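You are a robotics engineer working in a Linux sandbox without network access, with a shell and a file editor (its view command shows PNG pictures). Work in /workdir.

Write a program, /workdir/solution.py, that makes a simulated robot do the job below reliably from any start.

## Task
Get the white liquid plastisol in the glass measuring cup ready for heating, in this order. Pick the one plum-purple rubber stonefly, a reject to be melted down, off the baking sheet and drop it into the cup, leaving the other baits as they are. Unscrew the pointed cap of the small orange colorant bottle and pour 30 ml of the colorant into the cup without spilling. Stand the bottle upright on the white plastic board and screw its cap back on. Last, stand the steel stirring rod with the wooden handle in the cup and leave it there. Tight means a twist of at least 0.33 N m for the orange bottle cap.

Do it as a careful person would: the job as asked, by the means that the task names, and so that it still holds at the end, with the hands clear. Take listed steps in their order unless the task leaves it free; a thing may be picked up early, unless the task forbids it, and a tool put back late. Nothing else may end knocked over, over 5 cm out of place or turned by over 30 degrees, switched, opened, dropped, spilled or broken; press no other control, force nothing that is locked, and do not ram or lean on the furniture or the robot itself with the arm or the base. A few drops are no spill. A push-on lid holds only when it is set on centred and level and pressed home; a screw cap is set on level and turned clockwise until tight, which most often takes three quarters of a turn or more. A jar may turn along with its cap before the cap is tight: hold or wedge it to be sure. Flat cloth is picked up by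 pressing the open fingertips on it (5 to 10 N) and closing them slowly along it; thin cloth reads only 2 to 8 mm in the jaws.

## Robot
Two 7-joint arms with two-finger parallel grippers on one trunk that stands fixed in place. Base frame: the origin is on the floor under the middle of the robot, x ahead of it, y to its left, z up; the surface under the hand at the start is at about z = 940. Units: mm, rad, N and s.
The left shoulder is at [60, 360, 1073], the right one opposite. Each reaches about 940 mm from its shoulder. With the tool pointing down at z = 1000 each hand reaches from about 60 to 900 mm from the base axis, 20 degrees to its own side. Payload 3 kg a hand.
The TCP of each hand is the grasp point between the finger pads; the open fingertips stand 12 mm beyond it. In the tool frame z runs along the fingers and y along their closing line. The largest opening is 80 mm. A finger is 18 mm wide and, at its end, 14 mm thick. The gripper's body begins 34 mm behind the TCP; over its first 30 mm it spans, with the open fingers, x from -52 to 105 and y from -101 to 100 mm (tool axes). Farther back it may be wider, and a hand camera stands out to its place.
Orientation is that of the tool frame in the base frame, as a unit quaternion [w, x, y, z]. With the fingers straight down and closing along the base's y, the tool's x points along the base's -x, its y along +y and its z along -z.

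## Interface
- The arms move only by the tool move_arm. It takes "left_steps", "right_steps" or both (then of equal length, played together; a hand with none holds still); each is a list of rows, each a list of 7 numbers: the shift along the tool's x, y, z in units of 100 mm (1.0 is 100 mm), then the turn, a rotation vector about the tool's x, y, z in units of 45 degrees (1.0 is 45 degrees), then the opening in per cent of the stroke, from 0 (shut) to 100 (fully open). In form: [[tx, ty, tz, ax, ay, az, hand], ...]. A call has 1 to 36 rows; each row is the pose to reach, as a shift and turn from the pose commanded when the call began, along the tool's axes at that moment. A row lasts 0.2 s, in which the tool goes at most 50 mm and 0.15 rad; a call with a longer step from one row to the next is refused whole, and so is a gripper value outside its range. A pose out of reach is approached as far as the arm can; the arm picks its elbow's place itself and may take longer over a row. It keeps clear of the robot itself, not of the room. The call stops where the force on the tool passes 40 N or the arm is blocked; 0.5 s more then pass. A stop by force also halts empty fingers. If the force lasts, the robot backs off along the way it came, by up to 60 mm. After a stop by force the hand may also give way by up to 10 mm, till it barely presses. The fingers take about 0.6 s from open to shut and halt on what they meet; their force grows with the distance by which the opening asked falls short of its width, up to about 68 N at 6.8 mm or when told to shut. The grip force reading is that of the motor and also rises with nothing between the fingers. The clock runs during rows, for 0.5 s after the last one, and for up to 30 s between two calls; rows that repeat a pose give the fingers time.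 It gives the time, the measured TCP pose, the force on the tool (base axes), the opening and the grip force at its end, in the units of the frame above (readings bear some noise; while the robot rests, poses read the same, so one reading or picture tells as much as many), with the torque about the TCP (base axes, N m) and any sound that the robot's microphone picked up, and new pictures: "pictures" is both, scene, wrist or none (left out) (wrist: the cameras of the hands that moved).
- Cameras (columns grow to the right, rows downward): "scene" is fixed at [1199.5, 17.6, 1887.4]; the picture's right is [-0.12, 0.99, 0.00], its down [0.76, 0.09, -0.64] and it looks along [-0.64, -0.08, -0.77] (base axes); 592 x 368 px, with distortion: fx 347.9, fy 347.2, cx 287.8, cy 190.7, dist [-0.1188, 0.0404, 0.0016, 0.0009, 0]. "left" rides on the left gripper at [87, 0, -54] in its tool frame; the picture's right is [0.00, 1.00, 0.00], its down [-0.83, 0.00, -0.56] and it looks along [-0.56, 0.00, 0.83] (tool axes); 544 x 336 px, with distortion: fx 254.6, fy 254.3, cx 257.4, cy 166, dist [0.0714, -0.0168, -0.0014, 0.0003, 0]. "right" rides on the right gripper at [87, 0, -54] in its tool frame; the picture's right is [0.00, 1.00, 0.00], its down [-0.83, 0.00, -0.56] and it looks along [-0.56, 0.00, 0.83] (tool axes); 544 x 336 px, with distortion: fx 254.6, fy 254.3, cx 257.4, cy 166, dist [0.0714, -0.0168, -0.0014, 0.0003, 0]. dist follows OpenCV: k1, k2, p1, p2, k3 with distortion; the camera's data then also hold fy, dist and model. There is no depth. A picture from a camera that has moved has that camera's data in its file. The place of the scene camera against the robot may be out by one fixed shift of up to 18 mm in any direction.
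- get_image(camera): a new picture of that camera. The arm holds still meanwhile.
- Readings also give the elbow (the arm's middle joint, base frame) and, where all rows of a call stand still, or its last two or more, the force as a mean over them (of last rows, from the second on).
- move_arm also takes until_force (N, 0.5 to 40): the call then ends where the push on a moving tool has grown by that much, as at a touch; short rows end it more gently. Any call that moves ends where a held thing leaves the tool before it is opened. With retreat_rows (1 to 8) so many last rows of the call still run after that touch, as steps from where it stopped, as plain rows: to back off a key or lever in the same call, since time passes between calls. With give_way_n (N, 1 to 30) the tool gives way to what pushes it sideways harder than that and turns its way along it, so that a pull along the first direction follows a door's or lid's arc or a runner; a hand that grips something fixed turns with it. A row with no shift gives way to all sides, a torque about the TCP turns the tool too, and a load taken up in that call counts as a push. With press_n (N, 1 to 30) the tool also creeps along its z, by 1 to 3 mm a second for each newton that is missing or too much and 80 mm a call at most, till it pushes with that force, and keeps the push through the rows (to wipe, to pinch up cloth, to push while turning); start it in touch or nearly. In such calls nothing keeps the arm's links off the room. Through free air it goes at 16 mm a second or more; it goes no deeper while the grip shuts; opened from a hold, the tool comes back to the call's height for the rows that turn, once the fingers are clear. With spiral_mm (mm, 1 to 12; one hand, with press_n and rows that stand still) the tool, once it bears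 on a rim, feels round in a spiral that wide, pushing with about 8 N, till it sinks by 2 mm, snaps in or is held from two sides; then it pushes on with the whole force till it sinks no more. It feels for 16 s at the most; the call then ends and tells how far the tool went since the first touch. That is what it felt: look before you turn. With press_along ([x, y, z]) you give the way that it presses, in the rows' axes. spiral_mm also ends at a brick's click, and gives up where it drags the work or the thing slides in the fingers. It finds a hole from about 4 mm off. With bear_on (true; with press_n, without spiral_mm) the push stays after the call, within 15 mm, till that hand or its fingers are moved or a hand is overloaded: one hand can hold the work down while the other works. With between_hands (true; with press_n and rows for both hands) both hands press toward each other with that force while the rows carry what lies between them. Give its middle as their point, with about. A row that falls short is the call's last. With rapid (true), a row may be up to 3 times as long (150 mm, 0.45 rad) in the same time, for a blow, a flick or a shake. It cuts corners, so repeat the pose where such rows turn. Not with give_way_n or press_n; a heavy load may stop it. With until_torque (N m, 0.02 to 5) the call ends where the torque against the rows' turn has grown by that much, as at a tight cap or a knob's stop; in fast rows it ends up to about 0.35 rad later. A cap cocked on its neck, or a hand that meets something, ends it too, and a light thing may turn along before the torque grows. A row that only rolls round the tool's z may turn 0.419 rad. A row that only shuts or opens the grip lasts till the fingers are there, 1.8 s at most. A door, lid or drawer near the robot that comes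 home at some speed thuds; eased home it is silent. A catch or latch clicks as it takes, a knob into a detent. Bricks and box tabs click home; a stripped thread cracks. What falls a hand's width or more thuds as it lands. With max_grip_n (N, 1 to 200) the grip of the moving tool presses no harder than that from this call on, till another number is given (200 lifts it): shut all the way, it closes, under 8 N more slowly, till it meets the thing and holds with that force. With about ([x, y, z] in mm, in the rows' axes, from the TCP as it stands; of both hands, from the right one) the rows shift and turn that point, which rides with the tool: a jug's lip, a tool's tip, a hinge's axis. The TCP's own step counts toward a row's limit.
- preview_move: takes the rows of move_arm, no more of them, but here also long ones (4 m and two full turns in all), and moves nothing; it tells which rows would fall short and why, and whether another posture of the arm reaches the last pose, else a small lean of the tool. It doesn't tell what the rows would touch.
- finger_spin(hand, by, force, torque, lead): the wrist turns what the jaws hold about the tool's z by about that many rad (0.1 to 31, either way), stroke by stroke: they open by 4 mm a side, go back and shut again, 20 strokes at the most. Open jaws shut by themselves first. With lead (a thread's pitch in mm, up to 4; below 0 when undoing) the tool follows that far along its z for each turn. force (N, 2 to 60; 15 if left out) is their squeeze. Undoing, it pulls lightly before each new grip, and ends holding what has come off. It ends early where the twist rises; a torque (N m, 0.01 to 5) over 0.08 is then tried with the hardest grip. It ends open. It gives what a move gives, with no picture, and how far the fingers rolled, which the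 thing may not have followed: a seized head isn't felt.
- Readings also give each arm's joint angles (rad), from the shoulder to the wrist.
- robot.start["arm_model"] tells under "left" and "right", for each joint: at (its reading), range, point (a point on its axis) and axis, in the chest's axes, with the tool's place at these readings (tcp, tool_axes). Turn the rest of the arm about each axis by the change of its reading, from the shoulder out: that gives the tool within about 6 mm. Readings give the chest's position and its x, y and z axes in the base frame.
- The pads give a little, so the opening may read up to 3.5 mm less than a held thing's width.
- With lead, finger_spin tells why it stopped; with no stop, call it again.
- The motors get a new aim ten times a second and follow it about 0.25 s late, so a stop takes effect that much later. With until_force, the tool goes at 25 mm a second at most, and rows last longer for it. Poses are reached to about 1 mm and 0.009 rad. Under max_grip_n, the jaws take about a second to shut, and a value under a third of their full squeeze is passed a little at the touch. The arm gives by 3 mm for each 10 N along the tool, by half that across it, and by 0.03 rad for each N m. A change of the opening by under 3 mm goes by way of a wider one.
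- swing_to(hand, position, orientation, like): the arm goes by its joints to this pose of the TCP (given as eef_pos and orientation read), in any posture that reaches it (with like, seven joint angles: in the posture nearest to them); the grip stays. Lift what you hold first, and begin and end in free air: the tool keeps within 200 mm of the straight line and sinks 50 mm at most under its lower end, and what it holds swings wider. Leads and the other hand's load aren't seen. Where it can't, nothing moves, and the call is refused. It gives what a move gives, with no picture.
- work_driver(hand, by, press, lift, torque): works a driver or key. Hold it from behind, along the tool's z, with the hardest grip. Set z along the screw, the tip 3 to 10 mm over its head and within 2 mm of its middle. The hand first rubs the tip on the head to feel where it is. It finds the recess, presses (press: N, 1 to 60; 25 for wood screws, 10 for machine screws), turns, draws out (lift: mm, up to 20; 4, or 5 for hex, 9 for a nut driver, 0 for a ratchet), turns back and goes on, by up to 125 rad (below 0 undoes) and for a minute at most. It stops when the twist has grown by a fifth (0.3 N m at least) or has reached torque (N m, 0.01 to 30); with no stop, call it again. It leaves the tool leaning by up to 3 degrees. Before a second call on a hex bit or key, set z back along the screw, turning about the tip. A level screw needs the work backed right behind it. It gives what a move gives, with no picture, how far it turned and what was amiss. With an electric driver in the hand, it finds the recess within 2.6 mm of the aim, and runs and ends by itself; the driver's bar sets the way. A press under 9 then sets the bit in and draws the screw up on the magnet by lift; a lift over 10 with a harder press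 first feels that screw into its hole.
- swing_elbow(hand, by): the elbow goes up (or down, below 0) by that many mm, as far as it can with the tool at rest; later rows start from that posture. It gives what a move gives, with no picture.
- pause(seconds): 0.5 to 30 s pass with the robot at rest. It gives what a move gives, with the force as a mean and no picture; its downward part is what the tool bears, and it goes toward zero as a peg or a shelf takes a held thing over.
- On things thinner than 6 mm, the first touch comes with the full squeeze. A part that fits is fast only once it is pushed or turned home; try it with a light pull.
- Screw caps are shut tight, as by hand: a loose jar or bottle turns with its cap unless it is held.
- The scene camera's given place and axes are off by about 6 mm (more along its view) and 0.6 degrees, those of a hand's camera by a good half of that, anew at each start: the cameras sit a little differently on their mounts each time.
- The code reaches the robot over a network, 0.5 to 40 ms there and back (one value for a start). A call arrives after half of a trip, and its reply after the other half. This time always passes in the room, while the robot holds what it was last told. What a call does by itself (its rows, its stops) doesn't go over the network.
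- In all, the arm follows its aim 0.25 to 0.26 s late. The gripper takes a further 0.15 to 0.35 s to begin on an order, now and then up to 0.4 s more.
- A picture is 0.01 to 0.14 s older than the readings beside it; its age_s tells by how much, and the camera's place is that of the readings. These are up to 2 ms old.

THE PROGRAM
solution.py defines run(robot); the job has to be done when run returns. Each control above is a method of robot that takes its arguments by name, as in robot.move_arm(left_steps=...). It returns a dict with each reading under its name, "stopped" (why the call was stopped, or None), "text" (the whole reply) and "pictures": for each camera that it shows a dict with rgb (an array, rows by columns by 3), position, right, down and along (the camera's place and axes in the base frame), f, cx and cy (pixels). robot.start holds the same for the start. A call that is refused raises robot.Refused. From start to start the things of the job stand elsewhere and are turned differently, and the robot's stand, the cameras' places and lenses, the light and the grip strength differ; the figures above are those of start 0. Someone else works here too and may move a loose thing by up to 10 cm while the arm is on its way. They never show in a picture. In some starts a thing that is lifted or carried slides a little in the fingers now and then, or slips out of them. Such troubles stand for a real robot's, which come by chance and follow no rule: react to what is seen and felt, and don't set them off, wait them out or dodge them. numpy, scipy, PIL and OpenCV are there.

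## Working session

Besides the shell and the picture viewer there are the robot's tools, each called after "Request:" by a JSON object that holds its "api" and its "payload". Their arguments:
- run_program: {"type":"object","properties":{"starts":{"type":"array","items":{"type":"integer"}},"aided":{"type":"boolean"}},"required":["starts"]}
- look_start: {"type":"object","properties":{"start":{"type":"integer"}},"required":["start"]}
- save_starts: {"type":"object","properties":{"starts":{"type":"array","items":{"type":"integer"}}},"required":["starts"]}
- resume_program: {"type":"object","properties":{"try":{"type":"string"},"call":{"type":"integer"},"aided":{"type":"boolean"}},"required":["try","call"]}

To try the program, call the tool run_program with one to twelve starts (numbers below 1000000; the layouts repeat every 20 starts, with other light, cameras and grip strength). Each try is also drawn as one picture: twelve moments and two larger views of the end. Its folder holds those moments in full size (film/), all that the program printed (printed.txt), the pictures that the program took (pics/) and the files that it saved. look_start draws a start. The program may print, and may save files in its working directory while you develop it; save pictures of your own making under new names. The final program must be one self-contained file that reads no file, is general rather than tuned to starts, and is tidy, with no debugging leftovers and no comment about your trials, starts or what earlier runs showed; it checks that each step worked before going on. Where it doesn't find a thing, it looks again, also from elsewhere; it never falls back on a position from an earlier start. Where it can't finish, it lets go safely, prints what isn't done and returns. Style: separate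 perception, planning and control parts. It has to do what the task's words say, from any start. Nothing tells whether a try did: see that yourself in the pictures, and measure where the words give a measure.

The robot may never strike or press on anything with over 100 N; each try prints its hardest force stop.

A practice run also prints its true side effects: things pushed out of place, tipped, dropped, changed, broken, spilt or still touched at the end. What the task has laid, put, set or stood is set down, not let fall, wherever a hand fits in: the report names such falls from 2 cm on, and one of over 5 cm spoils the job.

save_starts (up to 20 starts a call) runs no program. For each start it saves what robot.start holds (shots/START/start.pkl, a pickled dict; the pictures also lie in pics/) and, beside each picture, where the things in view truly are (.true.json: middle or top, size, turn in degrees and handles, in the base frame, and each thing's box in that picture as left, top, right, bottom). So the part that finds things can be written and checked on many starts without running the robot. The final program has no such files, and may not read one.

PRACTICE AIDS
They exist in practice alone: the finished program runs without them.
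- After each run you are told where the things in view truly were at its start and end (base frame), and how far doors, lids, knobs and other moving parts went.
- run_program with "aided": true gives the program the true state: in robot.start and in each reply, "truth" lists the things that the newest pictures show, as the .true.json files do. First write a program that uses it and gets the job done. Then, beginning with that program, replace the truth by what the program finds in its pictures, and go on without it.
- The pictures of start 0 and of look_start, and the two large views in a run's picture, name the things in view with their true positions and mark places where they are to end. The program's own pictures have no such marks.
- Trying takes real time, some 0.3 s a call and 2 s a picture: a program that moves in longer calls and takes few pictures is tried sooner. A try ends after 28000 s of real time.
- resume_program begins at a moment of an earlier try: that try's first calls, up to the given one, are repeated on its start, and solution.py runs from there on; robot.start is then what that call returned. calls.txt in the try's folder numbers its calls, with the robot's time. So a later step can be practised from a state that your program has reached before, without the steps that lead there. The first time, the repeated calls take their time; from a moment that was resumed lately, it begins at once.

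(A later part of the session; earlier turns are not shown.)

```bash
cd /workdir; ls; ls runs; ls dev; cat dev/lib0.py; cat dev/vis0.py
```

```text
dev
dump.py
pics
runs
shots
solution.py
start0
002_start0
003_start0
004_start0
005_start0
006_start0
007_start0
008_start21
008_start23
008_start25
008_start28
008_start31
008_start33
__pycache__
k1.py
k2.py
lib0.py
mont.py
t1.py
t2.py
t3.py
vis0.py
import numpy as np, cv2
from scipy.spatial.transform import Rotation as Rot
np.set_printoptions(precision=3,suppress=True,linewidth=160)
def quat2R(q): return Rot.from_quat([q[1],q[2],q[3],q[0]]).as_matrix()
def R2quat(R):
    x,y,z,w=Rot.from_matrix(R).as_quat(); return [float(w),float(x),float(y),float(z)]
def rot(axis,a):
    axis=np.asarray(axis,float); return Rot.from_rotvec(axis/np.linalg.norm(axis)*a).as_matrix()
DOWN=np.diag([-1.,1,-1])
def down(yaw): return rot([0,0,1],yaw)@DOWN
def frame(z,x):
    z=np.asarray(z,float);z=z/np.linalg.norm(z);x=np.asarray(x,float);x=x-z*(x@z);x/=np.linalg.norm(x)
    return np.column_stack([x,np.cross(z,x),z])
def side(az,pitch=0):
    z=np.array([np.cos(az)*np.cos(pitch),np.sin(az)*np.cos(pitch),-np.sin(pitch)])
    h=np.array([np.cos(az),np.sin(az),0])
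    return frame(z,np.array([0,0,1.])*np.cos(pitch)+h*np.sin(pitch))
def rodr(a,t):
    K=np.array([[0,-a[2],a[1]],[a[2],0,-a[0]],[-a[1],a[0],0]])
    return np.eye(3)+np.sin(t)*K+(1-np.cos(t))*K@K
class Kin:
    def __init__(s,start,hand):
        m=start['arm_model'][hand]; c=np.array(start['chest position'])
        s.at=np.array(m['at']); s.lo,s.hi=np.array(m['range']).T
        s.pt=np.array(m['point'])+c; s.ax=np.array(m['axis']); s.ax/=np.linalg.norm(s.ax,axis=1)[:,None]
        s.tcp=np.array(m['tcp'])+c; s.R0=np.array(m['tool_axes']).T
    def fk(s,q):
        R=np.eye(3);t=np.zeros(3);P=[];A=[]
        for i in range(7):
            p=R@s.pt[i]+t; a=R@s.ax[i]; P.append(p);A.append(a)
            Q=rodr(a,q[i]-s.at[i]); R=Q@R; t=Q@(t-p)+p
        return R@s.tcp+t,R@s.R0,np.array(P),np.array(A)
    def ik(s,p,R,q0,it=80,m=0.05):
        q=np.array(q0,float)
        for k in range(it):
            pp,RR,P,A=s.fk(q)
            e=np.r_[(p-pp)/300,Rot.from_matrix(R@RR.T).as_rotvec()]
            if np.abs(e).max()<5e-4: return q
            J=np.vstack([np.cross(A,pp-P).T/300,A.T])
            free=np.ones(7)
            for _ in range(3):
                Jf=J*free
                dq=Jf.T@np.linalg.solve(Jf@Jf.T+1e-3*np.eye(6),e)
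                bad=((q<=s.lo+m+1e-6)&(dq<0))|((q>=s.hi-m-1e-6)&(dq>0))
                if not bad.any(): break
                free[bad]=0
            dq*=min(1,0.4/ (np.abs(dq).max()+1e-9))
            q=np.clip(q+dq,s.lo+m,s.hi-m)
        return None
class Bot:
    def __init__(s,robot):
        s.r=robot; s.last=robot.start; s.cmd={}; s.grip={}
        for h in ('left','right'):
            s.sync(h); s.grip[h]=100 if s.last[h+'_gripper_force']<3 and s.last[h+'_finger_gap']>78 else 0
    def pose(s,h): return np.array(s.last[h+'_eef_pos']),quat2R(s.last[h+'_orientation'])
    def q(s,h): return np.array(s.last[h+'_joint angles'])
    def sync(s,h): s.cmd[h]=s.pose(h)
    def rows(s,h,p,R,g,step=45,astep=0.14,hold=0):
        p0,R0=s.cmd[h]; d=R0.T@(np.asarray(p)-p0); w=Rot.from_matrix(R0.T@R).as_rotvec()
        n=int(max(1,np.ceil(np.linalg.norm(d)/step),np.ceil(np.linalg.norm(w)/astep)))
        return [[*map(float,d*min(k,n)/n/100),*map(float,w*min(k,n)/n/(np.pi/4)),g] for k in range(1,n+1+hold)]
    def move(s,h,p=None,R=None,g=None,step=45,astep=0.14,hold=0,**kw):
        p=s.cmd[h][0] if p is None else np.asarray(p,float); R=s.cmd[h][1] if R is None else R
        if g is not None: s.grip[h]=g
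        while True:
            rows=s.rows(h,p,R,s.grip[h],step,astep,hold)
            part=rows[:36]
            k=dict(kw)
            if len(rows)>36: k.pop('pictures',None)
            s.last=s.r.move_arm(**{h+'_steps':part},**k)
            p0,R0=s.cmd[h]; e=np.array(part[-1])
            s.cmd[h]=(p0+R0@e[:3]*100,R0@Rot.from_rotvec(e[3:6]*np.pi/4).as_matrix())
            pp,RR=s.pose(h)
            if s.last['stopped'] or np.linalg.norm(pp-s.cmd[h][0])>5:
                print('MOVE stopped/short',s.last['stopped'],pp,s.cmd[h][0],s.extra()); s.sync(h); break
            if len(rows)<=36: break
        return s.last
    def extra(s,r=None):
        r=r or s.last
        return [l for l in r['text'].split('\n') if not l.startswith(('left_','right_','chest','clock'))]
    def swing(s,h,p,R,like=None):
        kw={} if like is None else dict(like=[float(v) for v in like])
        s.last=s.r.swing_to(hand=h,position=[float(v) for v in p],orientation=R2quat(R),**kw); s.sync(h); return s.last
    def show(s,h):
        L=s.last; print('  t=%.1f'%L['clock'],h,L[h+'_eef_pos'],'F',L[h+'_contact_force'],'M',L[h+'_moment'],'gap',L[h+'_finger_gap'],L[h+'_gripper_force'],'q',L[h+'_joint angles'],s.extra())
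import time as _t
class Timed:
    def __init__(s,r): s._r=r; s.start=r.start; s.Refused=r.Refused; s.log=[]; s.c=r.start['clock']
    def __getattr__(s,n):
        f=getattr(s._r,n)
        def g(**k):
            t=_t.time(); r=f(**k); c=r.get('clock',s.c); s.log.append('%s %.1f/%.1f/%d'%(n[:5],_t.time()-t,c-s.c,len(r.get('pictures',{})))); s.c=c; return r
        return g
def T(r,n):
    for t in r.get('truth',[]):
        if t['name']==n: return t
def Ts(r,n):
    t=T(r,n); return t and (t.get('centre'),t['yaw'],t.get('tilt'))
import numpy as np, cv2, json
from scipy.optimize import least_squares
from scipy.ndimage import map_coordinates, gaussian_filter1d
np.set_printoptions(precision=2,suppress=True,linewidth=160)
def load(f):
    d=json.load(open(f+'.json')); d['rgb']=cv2.imread(f+'.png')[:,:,::-1].copy(); return d
class Cam:
    def __init__(s,p):
        s.rgb=np.asarray(p['rgb']); s.c=np.array(p['position'],float)
        R=np.column_stack([p['right'],p['down'],p['along']]); U,_,V=np.linalg.svd(R); s.R=U@V
        s.K=np.array([[p['f'],0,p['cx']],[0,p.get('fy',p['f']),p['cy']],[0,0,1.]]); s.d=np.array(p.get('dist',[0]*5),float)
    def proj(s,P):
        P=np.asarray(P,float); X=(P.reshape(-1,3)-s.c)@s.R
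        return cv2.projectPoints(X,np.zeros(3),np.zeros(3),s.K,s.d)[0].reshape(*P.shape[:-1],2)
    def ray(s,uv):
        uv=np.asarray(uv,float); n=cv2.undistortPoints(uv.reshape(-1,1,2),s.K,s.d).reshape(-1,2)
        return (np.c_[n,np.ones(len(n))]@s.R.T).reshape(*uv.shape[:-1],3)
    def onz(s,uv,z):
        d=s.ray(uv); return s.c+d*((z-s.c[2])/d[...,2])[...,None]
def disc_edges(cam,c,r,z,w=8):
    a=np.linspace(0,2*np.pi,180,endpoint=False); rr=r+np.arange(-w,w+.01,.2)
    P=np.stack([c[0]+np.outer(np.cos(a),rr),c[1]+np.outer(np.sin(a),rr),np.full((180,len(rr)),z)],-1)
    uv=cam.proj(P); H,W=cam.rgb.shape[:2]
    ok=((uv[...,0]>1)&(uv[...,0]<W-2)&(uv[...,1]>1)&(uv[...,1]<H-2)).all(1)
    B=map_coordinates(cam.rgb[...,2].astype(float),[uv[...,1],uv[...,0]],order=1)
    g=-gaussian_filter1d(B,3,axis=1,order=1,mode='nearest'); k=np.clip(g.argmax(1),1,len(rr)-2); i=np.arange(180)
    den=g[i,k-1]-2*g[i,k]+g[i,k+1]; t=k+np.clip(.5*(g[i,k-1]-g[i,k+1])/np.where(den==0,1,den),-1,1)
    ok&=g[i,k]>3
    re=rr[0]+.2*t
    return cam.proj(np.c_[c[0]+np.cos(a)*re,c[1]+np.sin(a)*re,np.full(180,z)][ok])
def fitc(P,c,r):
    f=lambda x:np.hypot(P[:,0]-x[0],P[:,1]-x[1])-x[2]
    x=least_squares(f,[*c,r],loss='cauchy',f_scale=.3).x; e=f(x); return x,np.mean(abs(e)<.5),np.std(e[abs(e)<.5])
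```

```bash
cd /workdir; cat solution.py; cat dev/k2.py; ls runs/008_start21 runs/008_start21/pics; cat dump.py; python3 dump.py
```

```text
import sys,time,pickle,json; sys.path.insert(0,'/workdir/dev')
from lib0 import *
def view(cam,yaw,tilt):
    R=down(np.radians(yaw))@rot([0,1,0],np.radians(tilt)); return np.array(cam,float)-R@[87,0,-54],R
def run(robot):
    b=Bot(robot); TT={t['name']:t for t in robot.start['truth']}
    def both(L,Rr,**kw):
        l=b.rows('left',*L,100); r=b.rows('right',*Rr,100); n=max(len(l),len(r))
        l+=l[-1:]*(n-len(l)); r+=r[-1:]*(n-len(r))
        b.last=robot.move_arm(left_steps=l,right_steps=r,**kw); b.cmd['left']=L; b.cmd['right']=Rr
        for h in b.cmd:
            if np.linalg.norm(b.pose(h)[0]-b.cmd[h][0])>4: print('short',h,b.extra()); b.sync(h)
        for t in b.last.get('truth',[]): TT[t['name']]=t
    both(view([380,175,1330],0,25),view([430,-175,1330],0,25),pictures='wrist')
    both(view([600,230,1270],0,10),view([600,-240,1310],0,10),pictures='wrist')
    f=TT['plum stonefly']['centre']; bo=TT['orange colorant bottle']['centre']; cu=TT['measuring cup']; ro=TT['stirring rod']
    both((np.array([f[0],f[1],1040.]),down(np.radians(45))),(np.array([bo[0],bo[1],1220.]),down(0)),pictures='wrist') if False else None
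    b.move('left',[f[0],f[1],1045.],down(np.radians(45)),g=40,pictures='wrist')
    b.move('left',[600,330,1250],down(0),g=100)
    b.move('right',[bo[0],bo[1],1160.],down(0))
    b.move('right',[bo[0],bo[1],1125.],down(0),pictures='wrist')
    b.move('right',R=down(np.radians(120)),astep=.4,pictures='wrist')
    b.move('right',[500,-380,1250],down(np.radians(60)))
    y=np.radians(cu['yaw']); c=np.array(cu['centre'][:2])+16*np.array([np.cos(y),np.sin(y)])
    b.move('left',*view([c[0]-30,c[1],1260],0,25),pictures='wrist')
    b.move('left',*view([ro['centre'][0]-20,ro['centre'][1],1200],0,25),pictures='wrist')
    json.dump(TT,open('truth.json','w'))
import sys; sys.path.insert(0,'/workdir/dev')
from lib0 import *
import pickle,json
def truth(s):
    T={}
    for c in ['scene','left','right']:
        for t in json.load(open(f'/workdir/shots/{s}/pics/000_{c}.true.json'))['things']: T[t['name']]=t
    return T
def u(a): a=np.radians(a); return np.array([np.cos(a),np.sin(a)])
HAND=np.array([[0,y,z,26] for y in np.linspace(-78,78,7) for z in (-56,-80)]+[[-33,0,-54,22],[87,0,-56,21],[55,0,-75,12],[0,-62,-122,28],[0,70,-112,24]]+[[0,0,z,45] for z in (-135,-165,-207,-245)],float)
def spheres(K,q,sg):
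    p,R,P,A=K.fk(q); W=P[4]; s=A[5]*sg; f=A[4]*sg; E=P[3]
    S=[np.c_[p+HAND[:,:3]@R.T,HAND[:,3]]]
    L=[(W,56),((W+P[6])/2,50),(W+s*80,56),(W+s*88-f*55,40),(W+s*80-f*110,36),(W+s*45-f*165,48),(W-f*215,58),(W-f*270,58),(W-f*330,60),(E,75)]
    S.append(np.array([[*c,r] for c,r in L])); return np.vstack(S)
def cyl(S,c,r,top):
    a=np.hypot(S[:,0]-c[0],S[:,1]-c[1])-r; b=S[:,2]-top
    return (np.hypot(np.maximum(a,0),np.maximum(b,0))+np.minimum(np.maximum(a,b),0)-S[:,3]).min()
if __name__=='__main__':
  for s in range(20):
    st=pickle.load(open(f'/workdir/shots/{s}/start.pkl','rb')); K=Kin(st,'left'); T=truth(s)
    cu=T['measuring cup']; d=u(cu['yaw']); c=np.array(cu['centre'][:2])+d*16; bd=np.array(T['white board']['top'][:2]); tub=np.array(T['plum stonefly']['centre'][:2])+[-1,-128]
    res=[]
    for al in (-95,-60):
      for ac in (-55,0,55):
        sp=bd+u(-45)*al+u(45)*ac
        for az in range(-110,30,10):
            R=side(np.radians(az),np.radians(3)); p=np.r_[sp,1006]
            sg=1 if az<-40 else -1
            q=K.ik(p,R,np.array([0.7,0.8,0.0,1.3,2.3*sg,0.7,0.5*sg]),it=40,m=0.1)
            if q is None or q[3]<0.62: continue
            S=spheres(K,q,-1)
            c1=min(cyl(S,c,57,1056),cyl(S,c+d*40,27,1056),cyl(S,c-d*80,20,1050),cyl(S,tub,57,1005))
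            c2=min(cyl(S,c,100,1056),cyl(S,tub,57,1005))
            res.append((c1,c2,al,ac,az,(S[19:,2]-S[19:,3]).min(),q))
    for nm,f in (('pos',lambda r:r[4]<-40),('neg',lambda r:r[4]>=-40)):
        rr=sorted([r for r in res if f(r)],key=lambda r:-r[0])
        r=rr[0]; print(s,nm,'best %.0f (nohandle %.0f) al %d ac %d az %d low %.0f'%r[:6],r[6].round(2),end=' | ' if nm=='pos' else '\n')
runs/008_start21:
calls.txt
film
film.png
pics
printed.txt
solution.py
truth.json

runs/008_start21/pics:
000_left.json
000_left.png
000_right.json
000_right.png
000_scene.json
000_scene.png
001_left.json
001_left.png
001_right.json
001_right.png
002_left.json
002_left.png
002_right.json
002_right.png
003_left.json
003_left.png
007_right.json
007_right.png
008_right.json
008_right.png
011_left.json
011_left.png
012_left.json
012_left.png
import json,pickle,numpy as np
for s in range(20):
    T={}
    for c in ['scene','left','right']:
        for t in json.load(open(f'shots/{s}/pics/000_{c}.true.json'))['things']:
            T[t['name']]=t
    d=pickle.load(open(f'shots/{s}/start.pkl','rb'))
    def f(n):
        t=T.get(n)
        if not t: return '-'
        c=t.get('centre',t.get('top'))
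        return '%4d,%4d,%4d'%(c[0],c[1],t['yaw'])
    print(s,'cup',f('measuring cup'),'| bot',f('orange colorant bottle'),'| rod',f('stirring rod'),'| fly',f('plum stonefly'),'| board',f('white board'), '| cam',np.round(d['pictures']['scene']['position']).astype(int),[ (k,v) for k,v in T.items() if 'size' not in v])
0 cup  469, -47,-126 | bot  546,  64, 126 | rod  374, 105,  45 | fly  739, 183,  37 | board  778,-297, -45 | cam [1200   18 1887] []
1 cup  424, -29,  36 | bot  469,-141, -59 | rod  374,  94,-146 | fly  704, 218,  37 | board  742,-262, -45 | cam [1238   76 1759] []
2 cup  371,  -8, 136 | bot  504,-104,  68 | rod  317, 143,-115 | fly  704, 218,  37 | board  743,-261, -45 | cam [1260   88 1767] []
3 cup  546,   2, 131 | bot  440, -65,  45 | rod  408, 119, -88 | fly  739, 183,  37 | board  778,-297, -45 | cam [1285 -180 1769] []
4 cup  451,  84,  44 | bot  424, -59,-112 | rod  414, 209,  48 | fly  739, 183,  37 | board  778,-297, -45 | cam [1166  377 1769] []
5 cup  431,  69,   1 | bot  566,   5, -43 | rod  339, 141,  45 | fly  704, 218,  37 | board  742,-262, -45 | cam [1049 -650 1670] []
6 cup  406,  34,-154 | bot  557,-116,-140 | rod  314, 140,  48 | fly  704, 218,  37 | board  743,-261, -45 | cam [ 644  786 1709] []
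7 cup  482,  97, 109 | bot  590, -69,-119 | rod  374, 176,  45 | fly  739, 253,  37 | board  778,-226, -45 | cam [1147    5 1942] [('lime stonefly', {'name': 'lime stonefly', 'centre': [850.0, 275.0, 948.0], 'corners': [[840.0, 288.0, 948.0], [839.0, 287.0, 948.0], [857.0, 263.0, 948.0], [861.0, 267.0, 948.0]], 'top_z': 952.0, 'box': [490, 206, 517, 220]})]
8 cup  419, -43, 144 | bot  522,  28,   8 | rod  327,  93,-109 | fly  704, 218,  37 | board  742,-262, -45 | cam [1015  298 1901] []
9 cup  420,  97, -63 | bot  537, -25,  39 | rod  339, 211,  45 | fly  704, 289,  37 | board  742,-191, -45 | cam [1459  443 2020] []
10 cup  408,   7,  34 | bot  553,-162,-160 | rod  374, 105,  45 | fly  739, 183,  37 | board  778,-297, -45 | cam [1196  428 1727] []
11 cup  416, 110,-142 | bot  380, -40, 120 | rod  388, 251,  39 | fly  704, 218,  37 | board  742,-262, -45 | cam [ 164 -732 1666] [('lime stonefly', {'name': 'lime stonefly', 'centre': [835.0, 259.0, 948.0], 'corners': [[825.0, 272.0, 948.0], [824.0, 271.0, 948.0], [842.0, 247.0, 948.0], [846.0, 251.0, 948.0]], 'top_z': 952.0, 'box': [457, 206, 480, 219]})]
12 cup  496, 117, -41 | bot  378,  76, 151 | rod  307, 186,  63 | fly  704, 289,  37 | board  742,-191, -45 | cam [1241 -445 1622] []
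13 cup  399,  54,-126 | bot  523,  19,  48 | rod  499, 148, 132 | fly  739, 253,  37 | board  778,-226, -45 | cam [1236  379 1760] [('amber grub', {'name': 'amber grub', 'centre': [807.0, 116.0, 949.0], 'corners': [[825.0, 102.0, 949.0], [792.0, 132.0, 949.0], [789.0, 129.0, 950.0], [823.0, 100.0, 947.0]], 'top_z': 954.0, 'box': [384, 186, 395, 194]}), ('lime stonefly', {'name': 'lime stonefly', 'centre': [850.0, 275.0, 948.0], 'corners': [[840.0, 288.0, 948.0], [839.0, 287.0, 948.0], [857.0, 263.0, 948.0], [861.0, 267.0, 948.0]], 'top_z': 952.0, 'box': [452, 193, 474, 206]})]
14 cup  435, 144, 125 | bot  506, -76, 147 | rod  339, 211,  45 | fly  704, 289,  37 | board  742,-191, -45 | cam [ 905  756 1644] [('amber grub', {'name': 'amber grub', 'centre': [771.0, 152.0, 949.0], 'corners': [[790.0, 137.0, 949.0], [757.0, 167.0, 949.0], [754.0, 164.0, 950.0], [788.0, 135.0, 947.0]], 'top_z': 954.0}), ('lime stonefly', {'name': 'lime stonefly', 'centre': [815.0, 310.0, 948.0], 'corners': [[805.0, 323.0, 948.0], [803.0, 322.0, 948.0], [822.0, 298.0, 948.0], [826.0, 302.0, 948.0]], 'top_z': 952.0, 'box': [439, 210, 462, 222]})]
15 cup  488,  82,-121 | bot  555, -50,  60 | rod  346, 140,-123 | fly  739, 254,  37 | board  778,-226, -45 | cam [ 939  543 1871] []
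16 cup  432,  41,-121 | bot  548, -40,   8 | rod  339, 141,  45 | fly  704, 218,  37 | board  742,-262, -45 | cam [1194  197 1848] [('lime stonefly', {'name': 'lime stonefly', 'centre': [815.0, 240.0, 948.0], 'corners': [[805.0, 253.0, 948.0], [803.0, 251.0, 948.0], [822.0, 228.0, 948.0], [826.0, 231.0, 948.0]], 'top_z': 952.0, 'box': [465, 189, 491, 204]})]
17 cup  415, -13, -78 | bot  589,  26, -52 | rod  338, 141,  45 | fly  704, 218,  37 | board  743,-261, -45 | cam [1305 -300 1659] []
18 cup  482,  10, -38 | bot  563,-105, 141 | rod  374, 105,  45 | fly  739, 183,  37 | board  778,-297, -45 | cam [1353   18 1745] []
19 cup  418,   5,  82 | bot  558, -97, -94 | rod  440, 170, 128 | fly  704, 218,  37 | board  742,-262, -45 | cam [ 809 -501 1907] []
```

```bash
cd /workdir; cat dev/mont.py; r=runs/008_start21/pics; python3 dev/mont.py /tmp/m1.png 3 1 $r/001_left.png $r/001_right.png $r/002_left.png $r/002_right.png $r/003_left.png $r/007_right.png $r/008_right.png $r/011_left.png $r/012_left.png; cat runs/008_start21/truth.json | head -c 3000
```

```text
import sys
from PIL import Image, ImageDraw
out,cols,scale=sys.argv[1],int(sys.argv[2]),float(sys.argv[3]); fs=sys.argv[4:]
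ims=[Image.open(f).convert('RGB') for f in fs]
ims=[i.resize((int(i.width*scale),int(i.height*scale)),Image.BICUBIC) for i in ims]
w=max(i.width for i in ims);h=max(i.height for i in ims)
W=Image.new('RGB',(w*cols,h*((len(ims)+cols-1)//cols)))
for k,(i,f) in enumerate(zip(ims,fs)):
    ImageDraw.Draw(i).text((3,3),'/'.join(f.split('/')[-3:]),fill=(255,255,0))
    W.paste(i,(w*(k%cols),h*(k//cols)))
W.save(out)
{"plum stonefly": {"name": "plum stonefly", "centre": [704.0, 218.0, 947.0], "size": [36.0, 8.0, 7.0], "yaw": 37.0, "tilt": 0, "foot_top_z": [944.0, 951.0]}, "measuring cup": {"name": "measuring cup", "centre": [424.0, -29.0, 998.0], "size": [154.0, 111.0, 116.0], "yaw": 36.0, "tilt": 0, "foot_top_z": [940.0, 1056.0], "handles": [[368.0, -70.0, 1012.0]]}, "orange colorant bottle": {"name": "orange colorant bottle", "centre": [469.0, -141.0, 1003.0], "size": [44.0, 44.0, 126.0], "yaw": -59.0, "tilt": 0, "foot_top_z": [940.0, 1066.0]}, "white board": {"name": "white board", "top": [742.0, -262.0, 950.0], "size": [260.0, 190.0], "yaw": -45.0}, "stirring rod": {"name": "stirring rod", "centre": [374.0, 94.0, 948.0], "size": [222.0, 18.0, 16.0], "yaw": -146.0, "tilt": 0, "foot_top_z": [940.0, 956.0]}, "orange bottle cap": {"name": "orange bottle cap", "centre": [469.0, -141.0, 1080.0], "size": [24.0, 24.0, 43.0], "yaw": -59.0, "tilt": 0, "foot_top_z": [1058.0, 1101.0]}, "tub lid": {"name": "tub lid", "centre": [703.0, 90.0, 999.0], "size": [114.0, 114.0, 12.0], "yaw": -45.0, "tilt": 0, "foot_top_z": [993.0, 1005.0]}, "plastisol puck": {"name": "plastisol puck", "centre": [703.0, 90.0, 967.0], "size": [86.0, 86.0, 38.0], "yaw": -45.0, "tilt": 0, "foot_top_z": [948.0, 986.0]}, "bait tub": {"name": "bait tub", "centre": [703.0, 90.0, 974.0], "size": [103.0, 101.0, 59.0], "yaw":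 -45.0, "tilt": 0, "foot_top_z": [944.0, 1003.0]}, "plastic board": {"name": "plastic board", "centre": [742.0, -262.0, 945.0], "size": [394.0, 225.0, 11.0], "yaw": -45.0, "tilt": 0, "foot_top_z": [940.0, 951.0]}, "black stonefly": {"name": "black stonefly", "centre": [640.0, 356.0, 947.0], "size": [22.0, 7.0, 6.0], "yaw": 10.0, "tilt": 0, "foot_top_z": [944.0, 950.0]}, "baking sheet": {"name": "baking sheet", "centre": [752.0, 195.0, 952.0], "size": [516.0, 380.0, 25.0], "yaw": -43.0, "tilt": 0, "foot_top_z": [940.0, 965.0]}, "brown stonefly": {"name": "brown stonefly", "centre": [701.0, 359.0, 947.0], "size": [27.0, 8.0, 7.0], "yaw": 125.0, "tilt": 0, "foot_top_z": [944.0, 951.0]}, "hook drawer": {"name": "hook drawer", "centre": [518.0, 29.0, 835.0], "handles": [[373.0, -117.0, 840.0]], "moves": "slides", "axis": [-0.71, -0.71, 0.0], "now": 0.0, "shut_open": [0.0, 300.0]}, "lime stonefly": {"name": "lime stonefly", "centre": [835.0, 259.0, 948.0], "corners": [[825.0, 272.0, 948.0], [824.0, 271.0, 948.0], [842.0, 247.0, 948.0], [846.0, 251.0, 948.0]], "top_z": 952.0}}
```

View /tmp/m1.png

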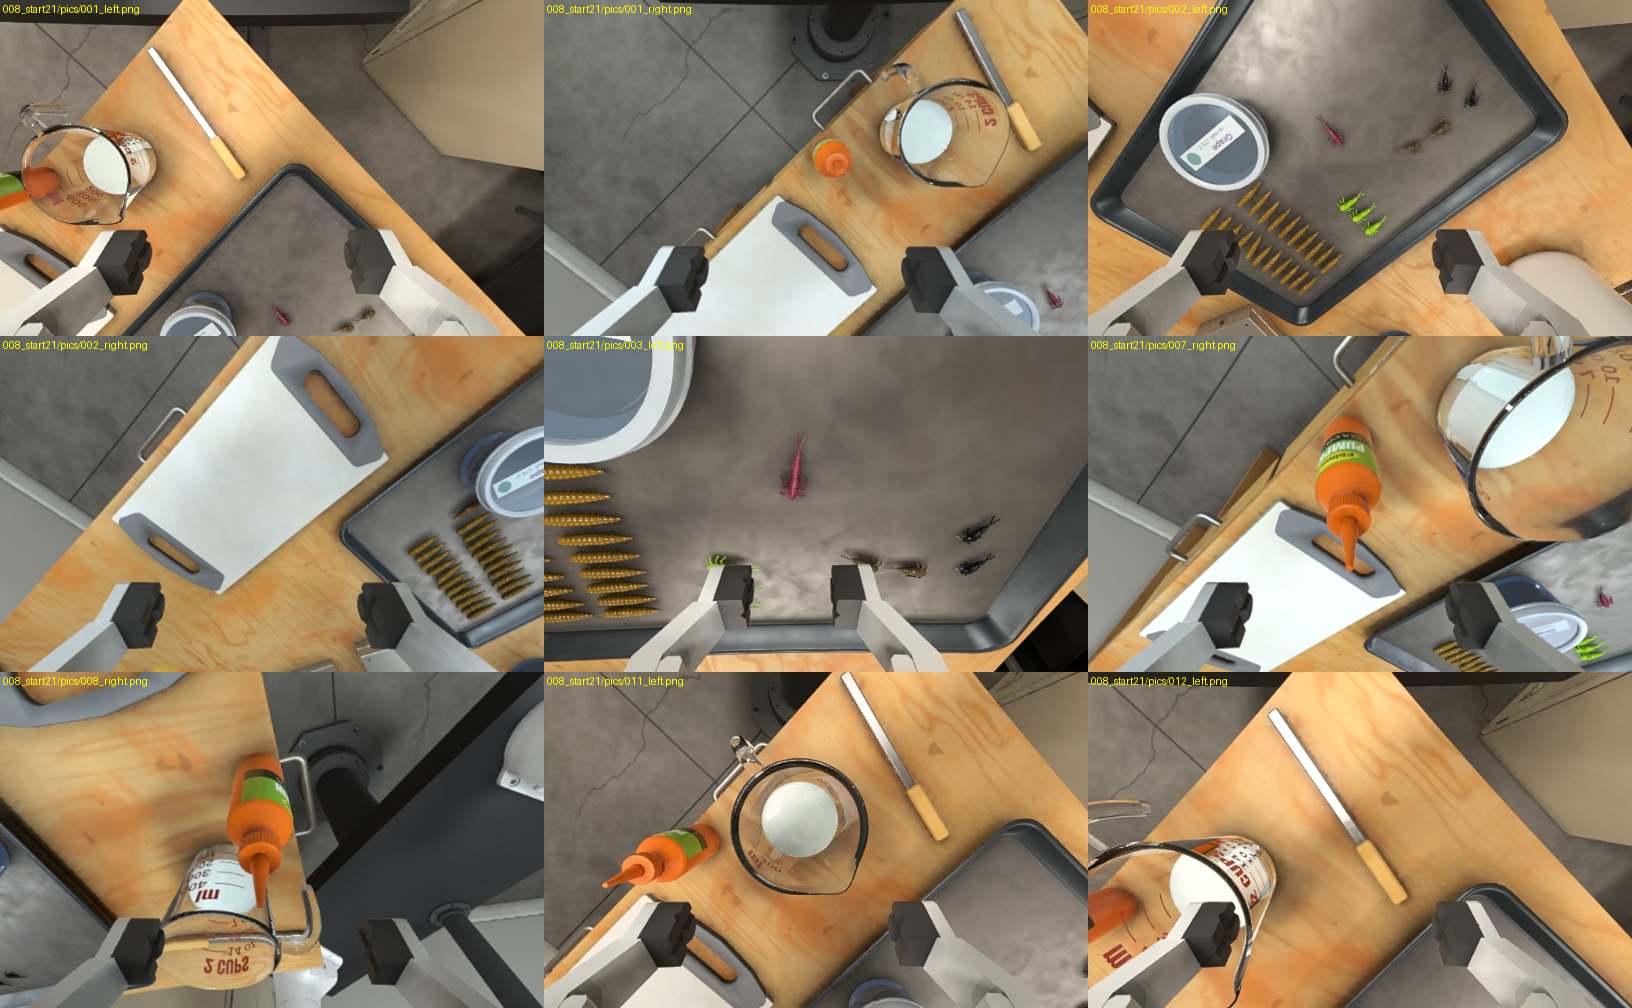

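```bash
cd /workdir; fs=""; for s in 23 25 28 31 33; do r=runs/008_start$s/pics; fs="$fs $r/001_left.png $r/001_right.png $r/002_left.png $(ls $r/011_left.png $r/012_left.png 2>/dev/null | head -1)"; done; python3 dev/mont.py /tmp/m1.png 4 0.85 $fs; ls runs/008_start*/pics/*.png | wc -l; for s in 28 33; do cat runs/008_start$s/printed.txt; cat runs/008_start$s/calls.txt; done
```

```text
72
1 1.6 s move_arm
2 3.3 s move_arm
3 5.2 s move_arm
4 7.0 s move_arm
5 9.8 s move_arm
6 11.3 s move_arm
7 13.0 s move_arm
8 16.3 s move_arm
9 19.6 s move_arm
10 21.7 s move_arm
1 1.5 s move_arm
2 3.4 s move_arm
3 5.2 s move_arm
4 7.7 s move_arm
5 9.6 s move_arm
6 10.3 s move_arm
7 12.2 s move_arm
8 14.8 s move_arm
9 16.9 s move_arm
10 19.0 s move_arm
```

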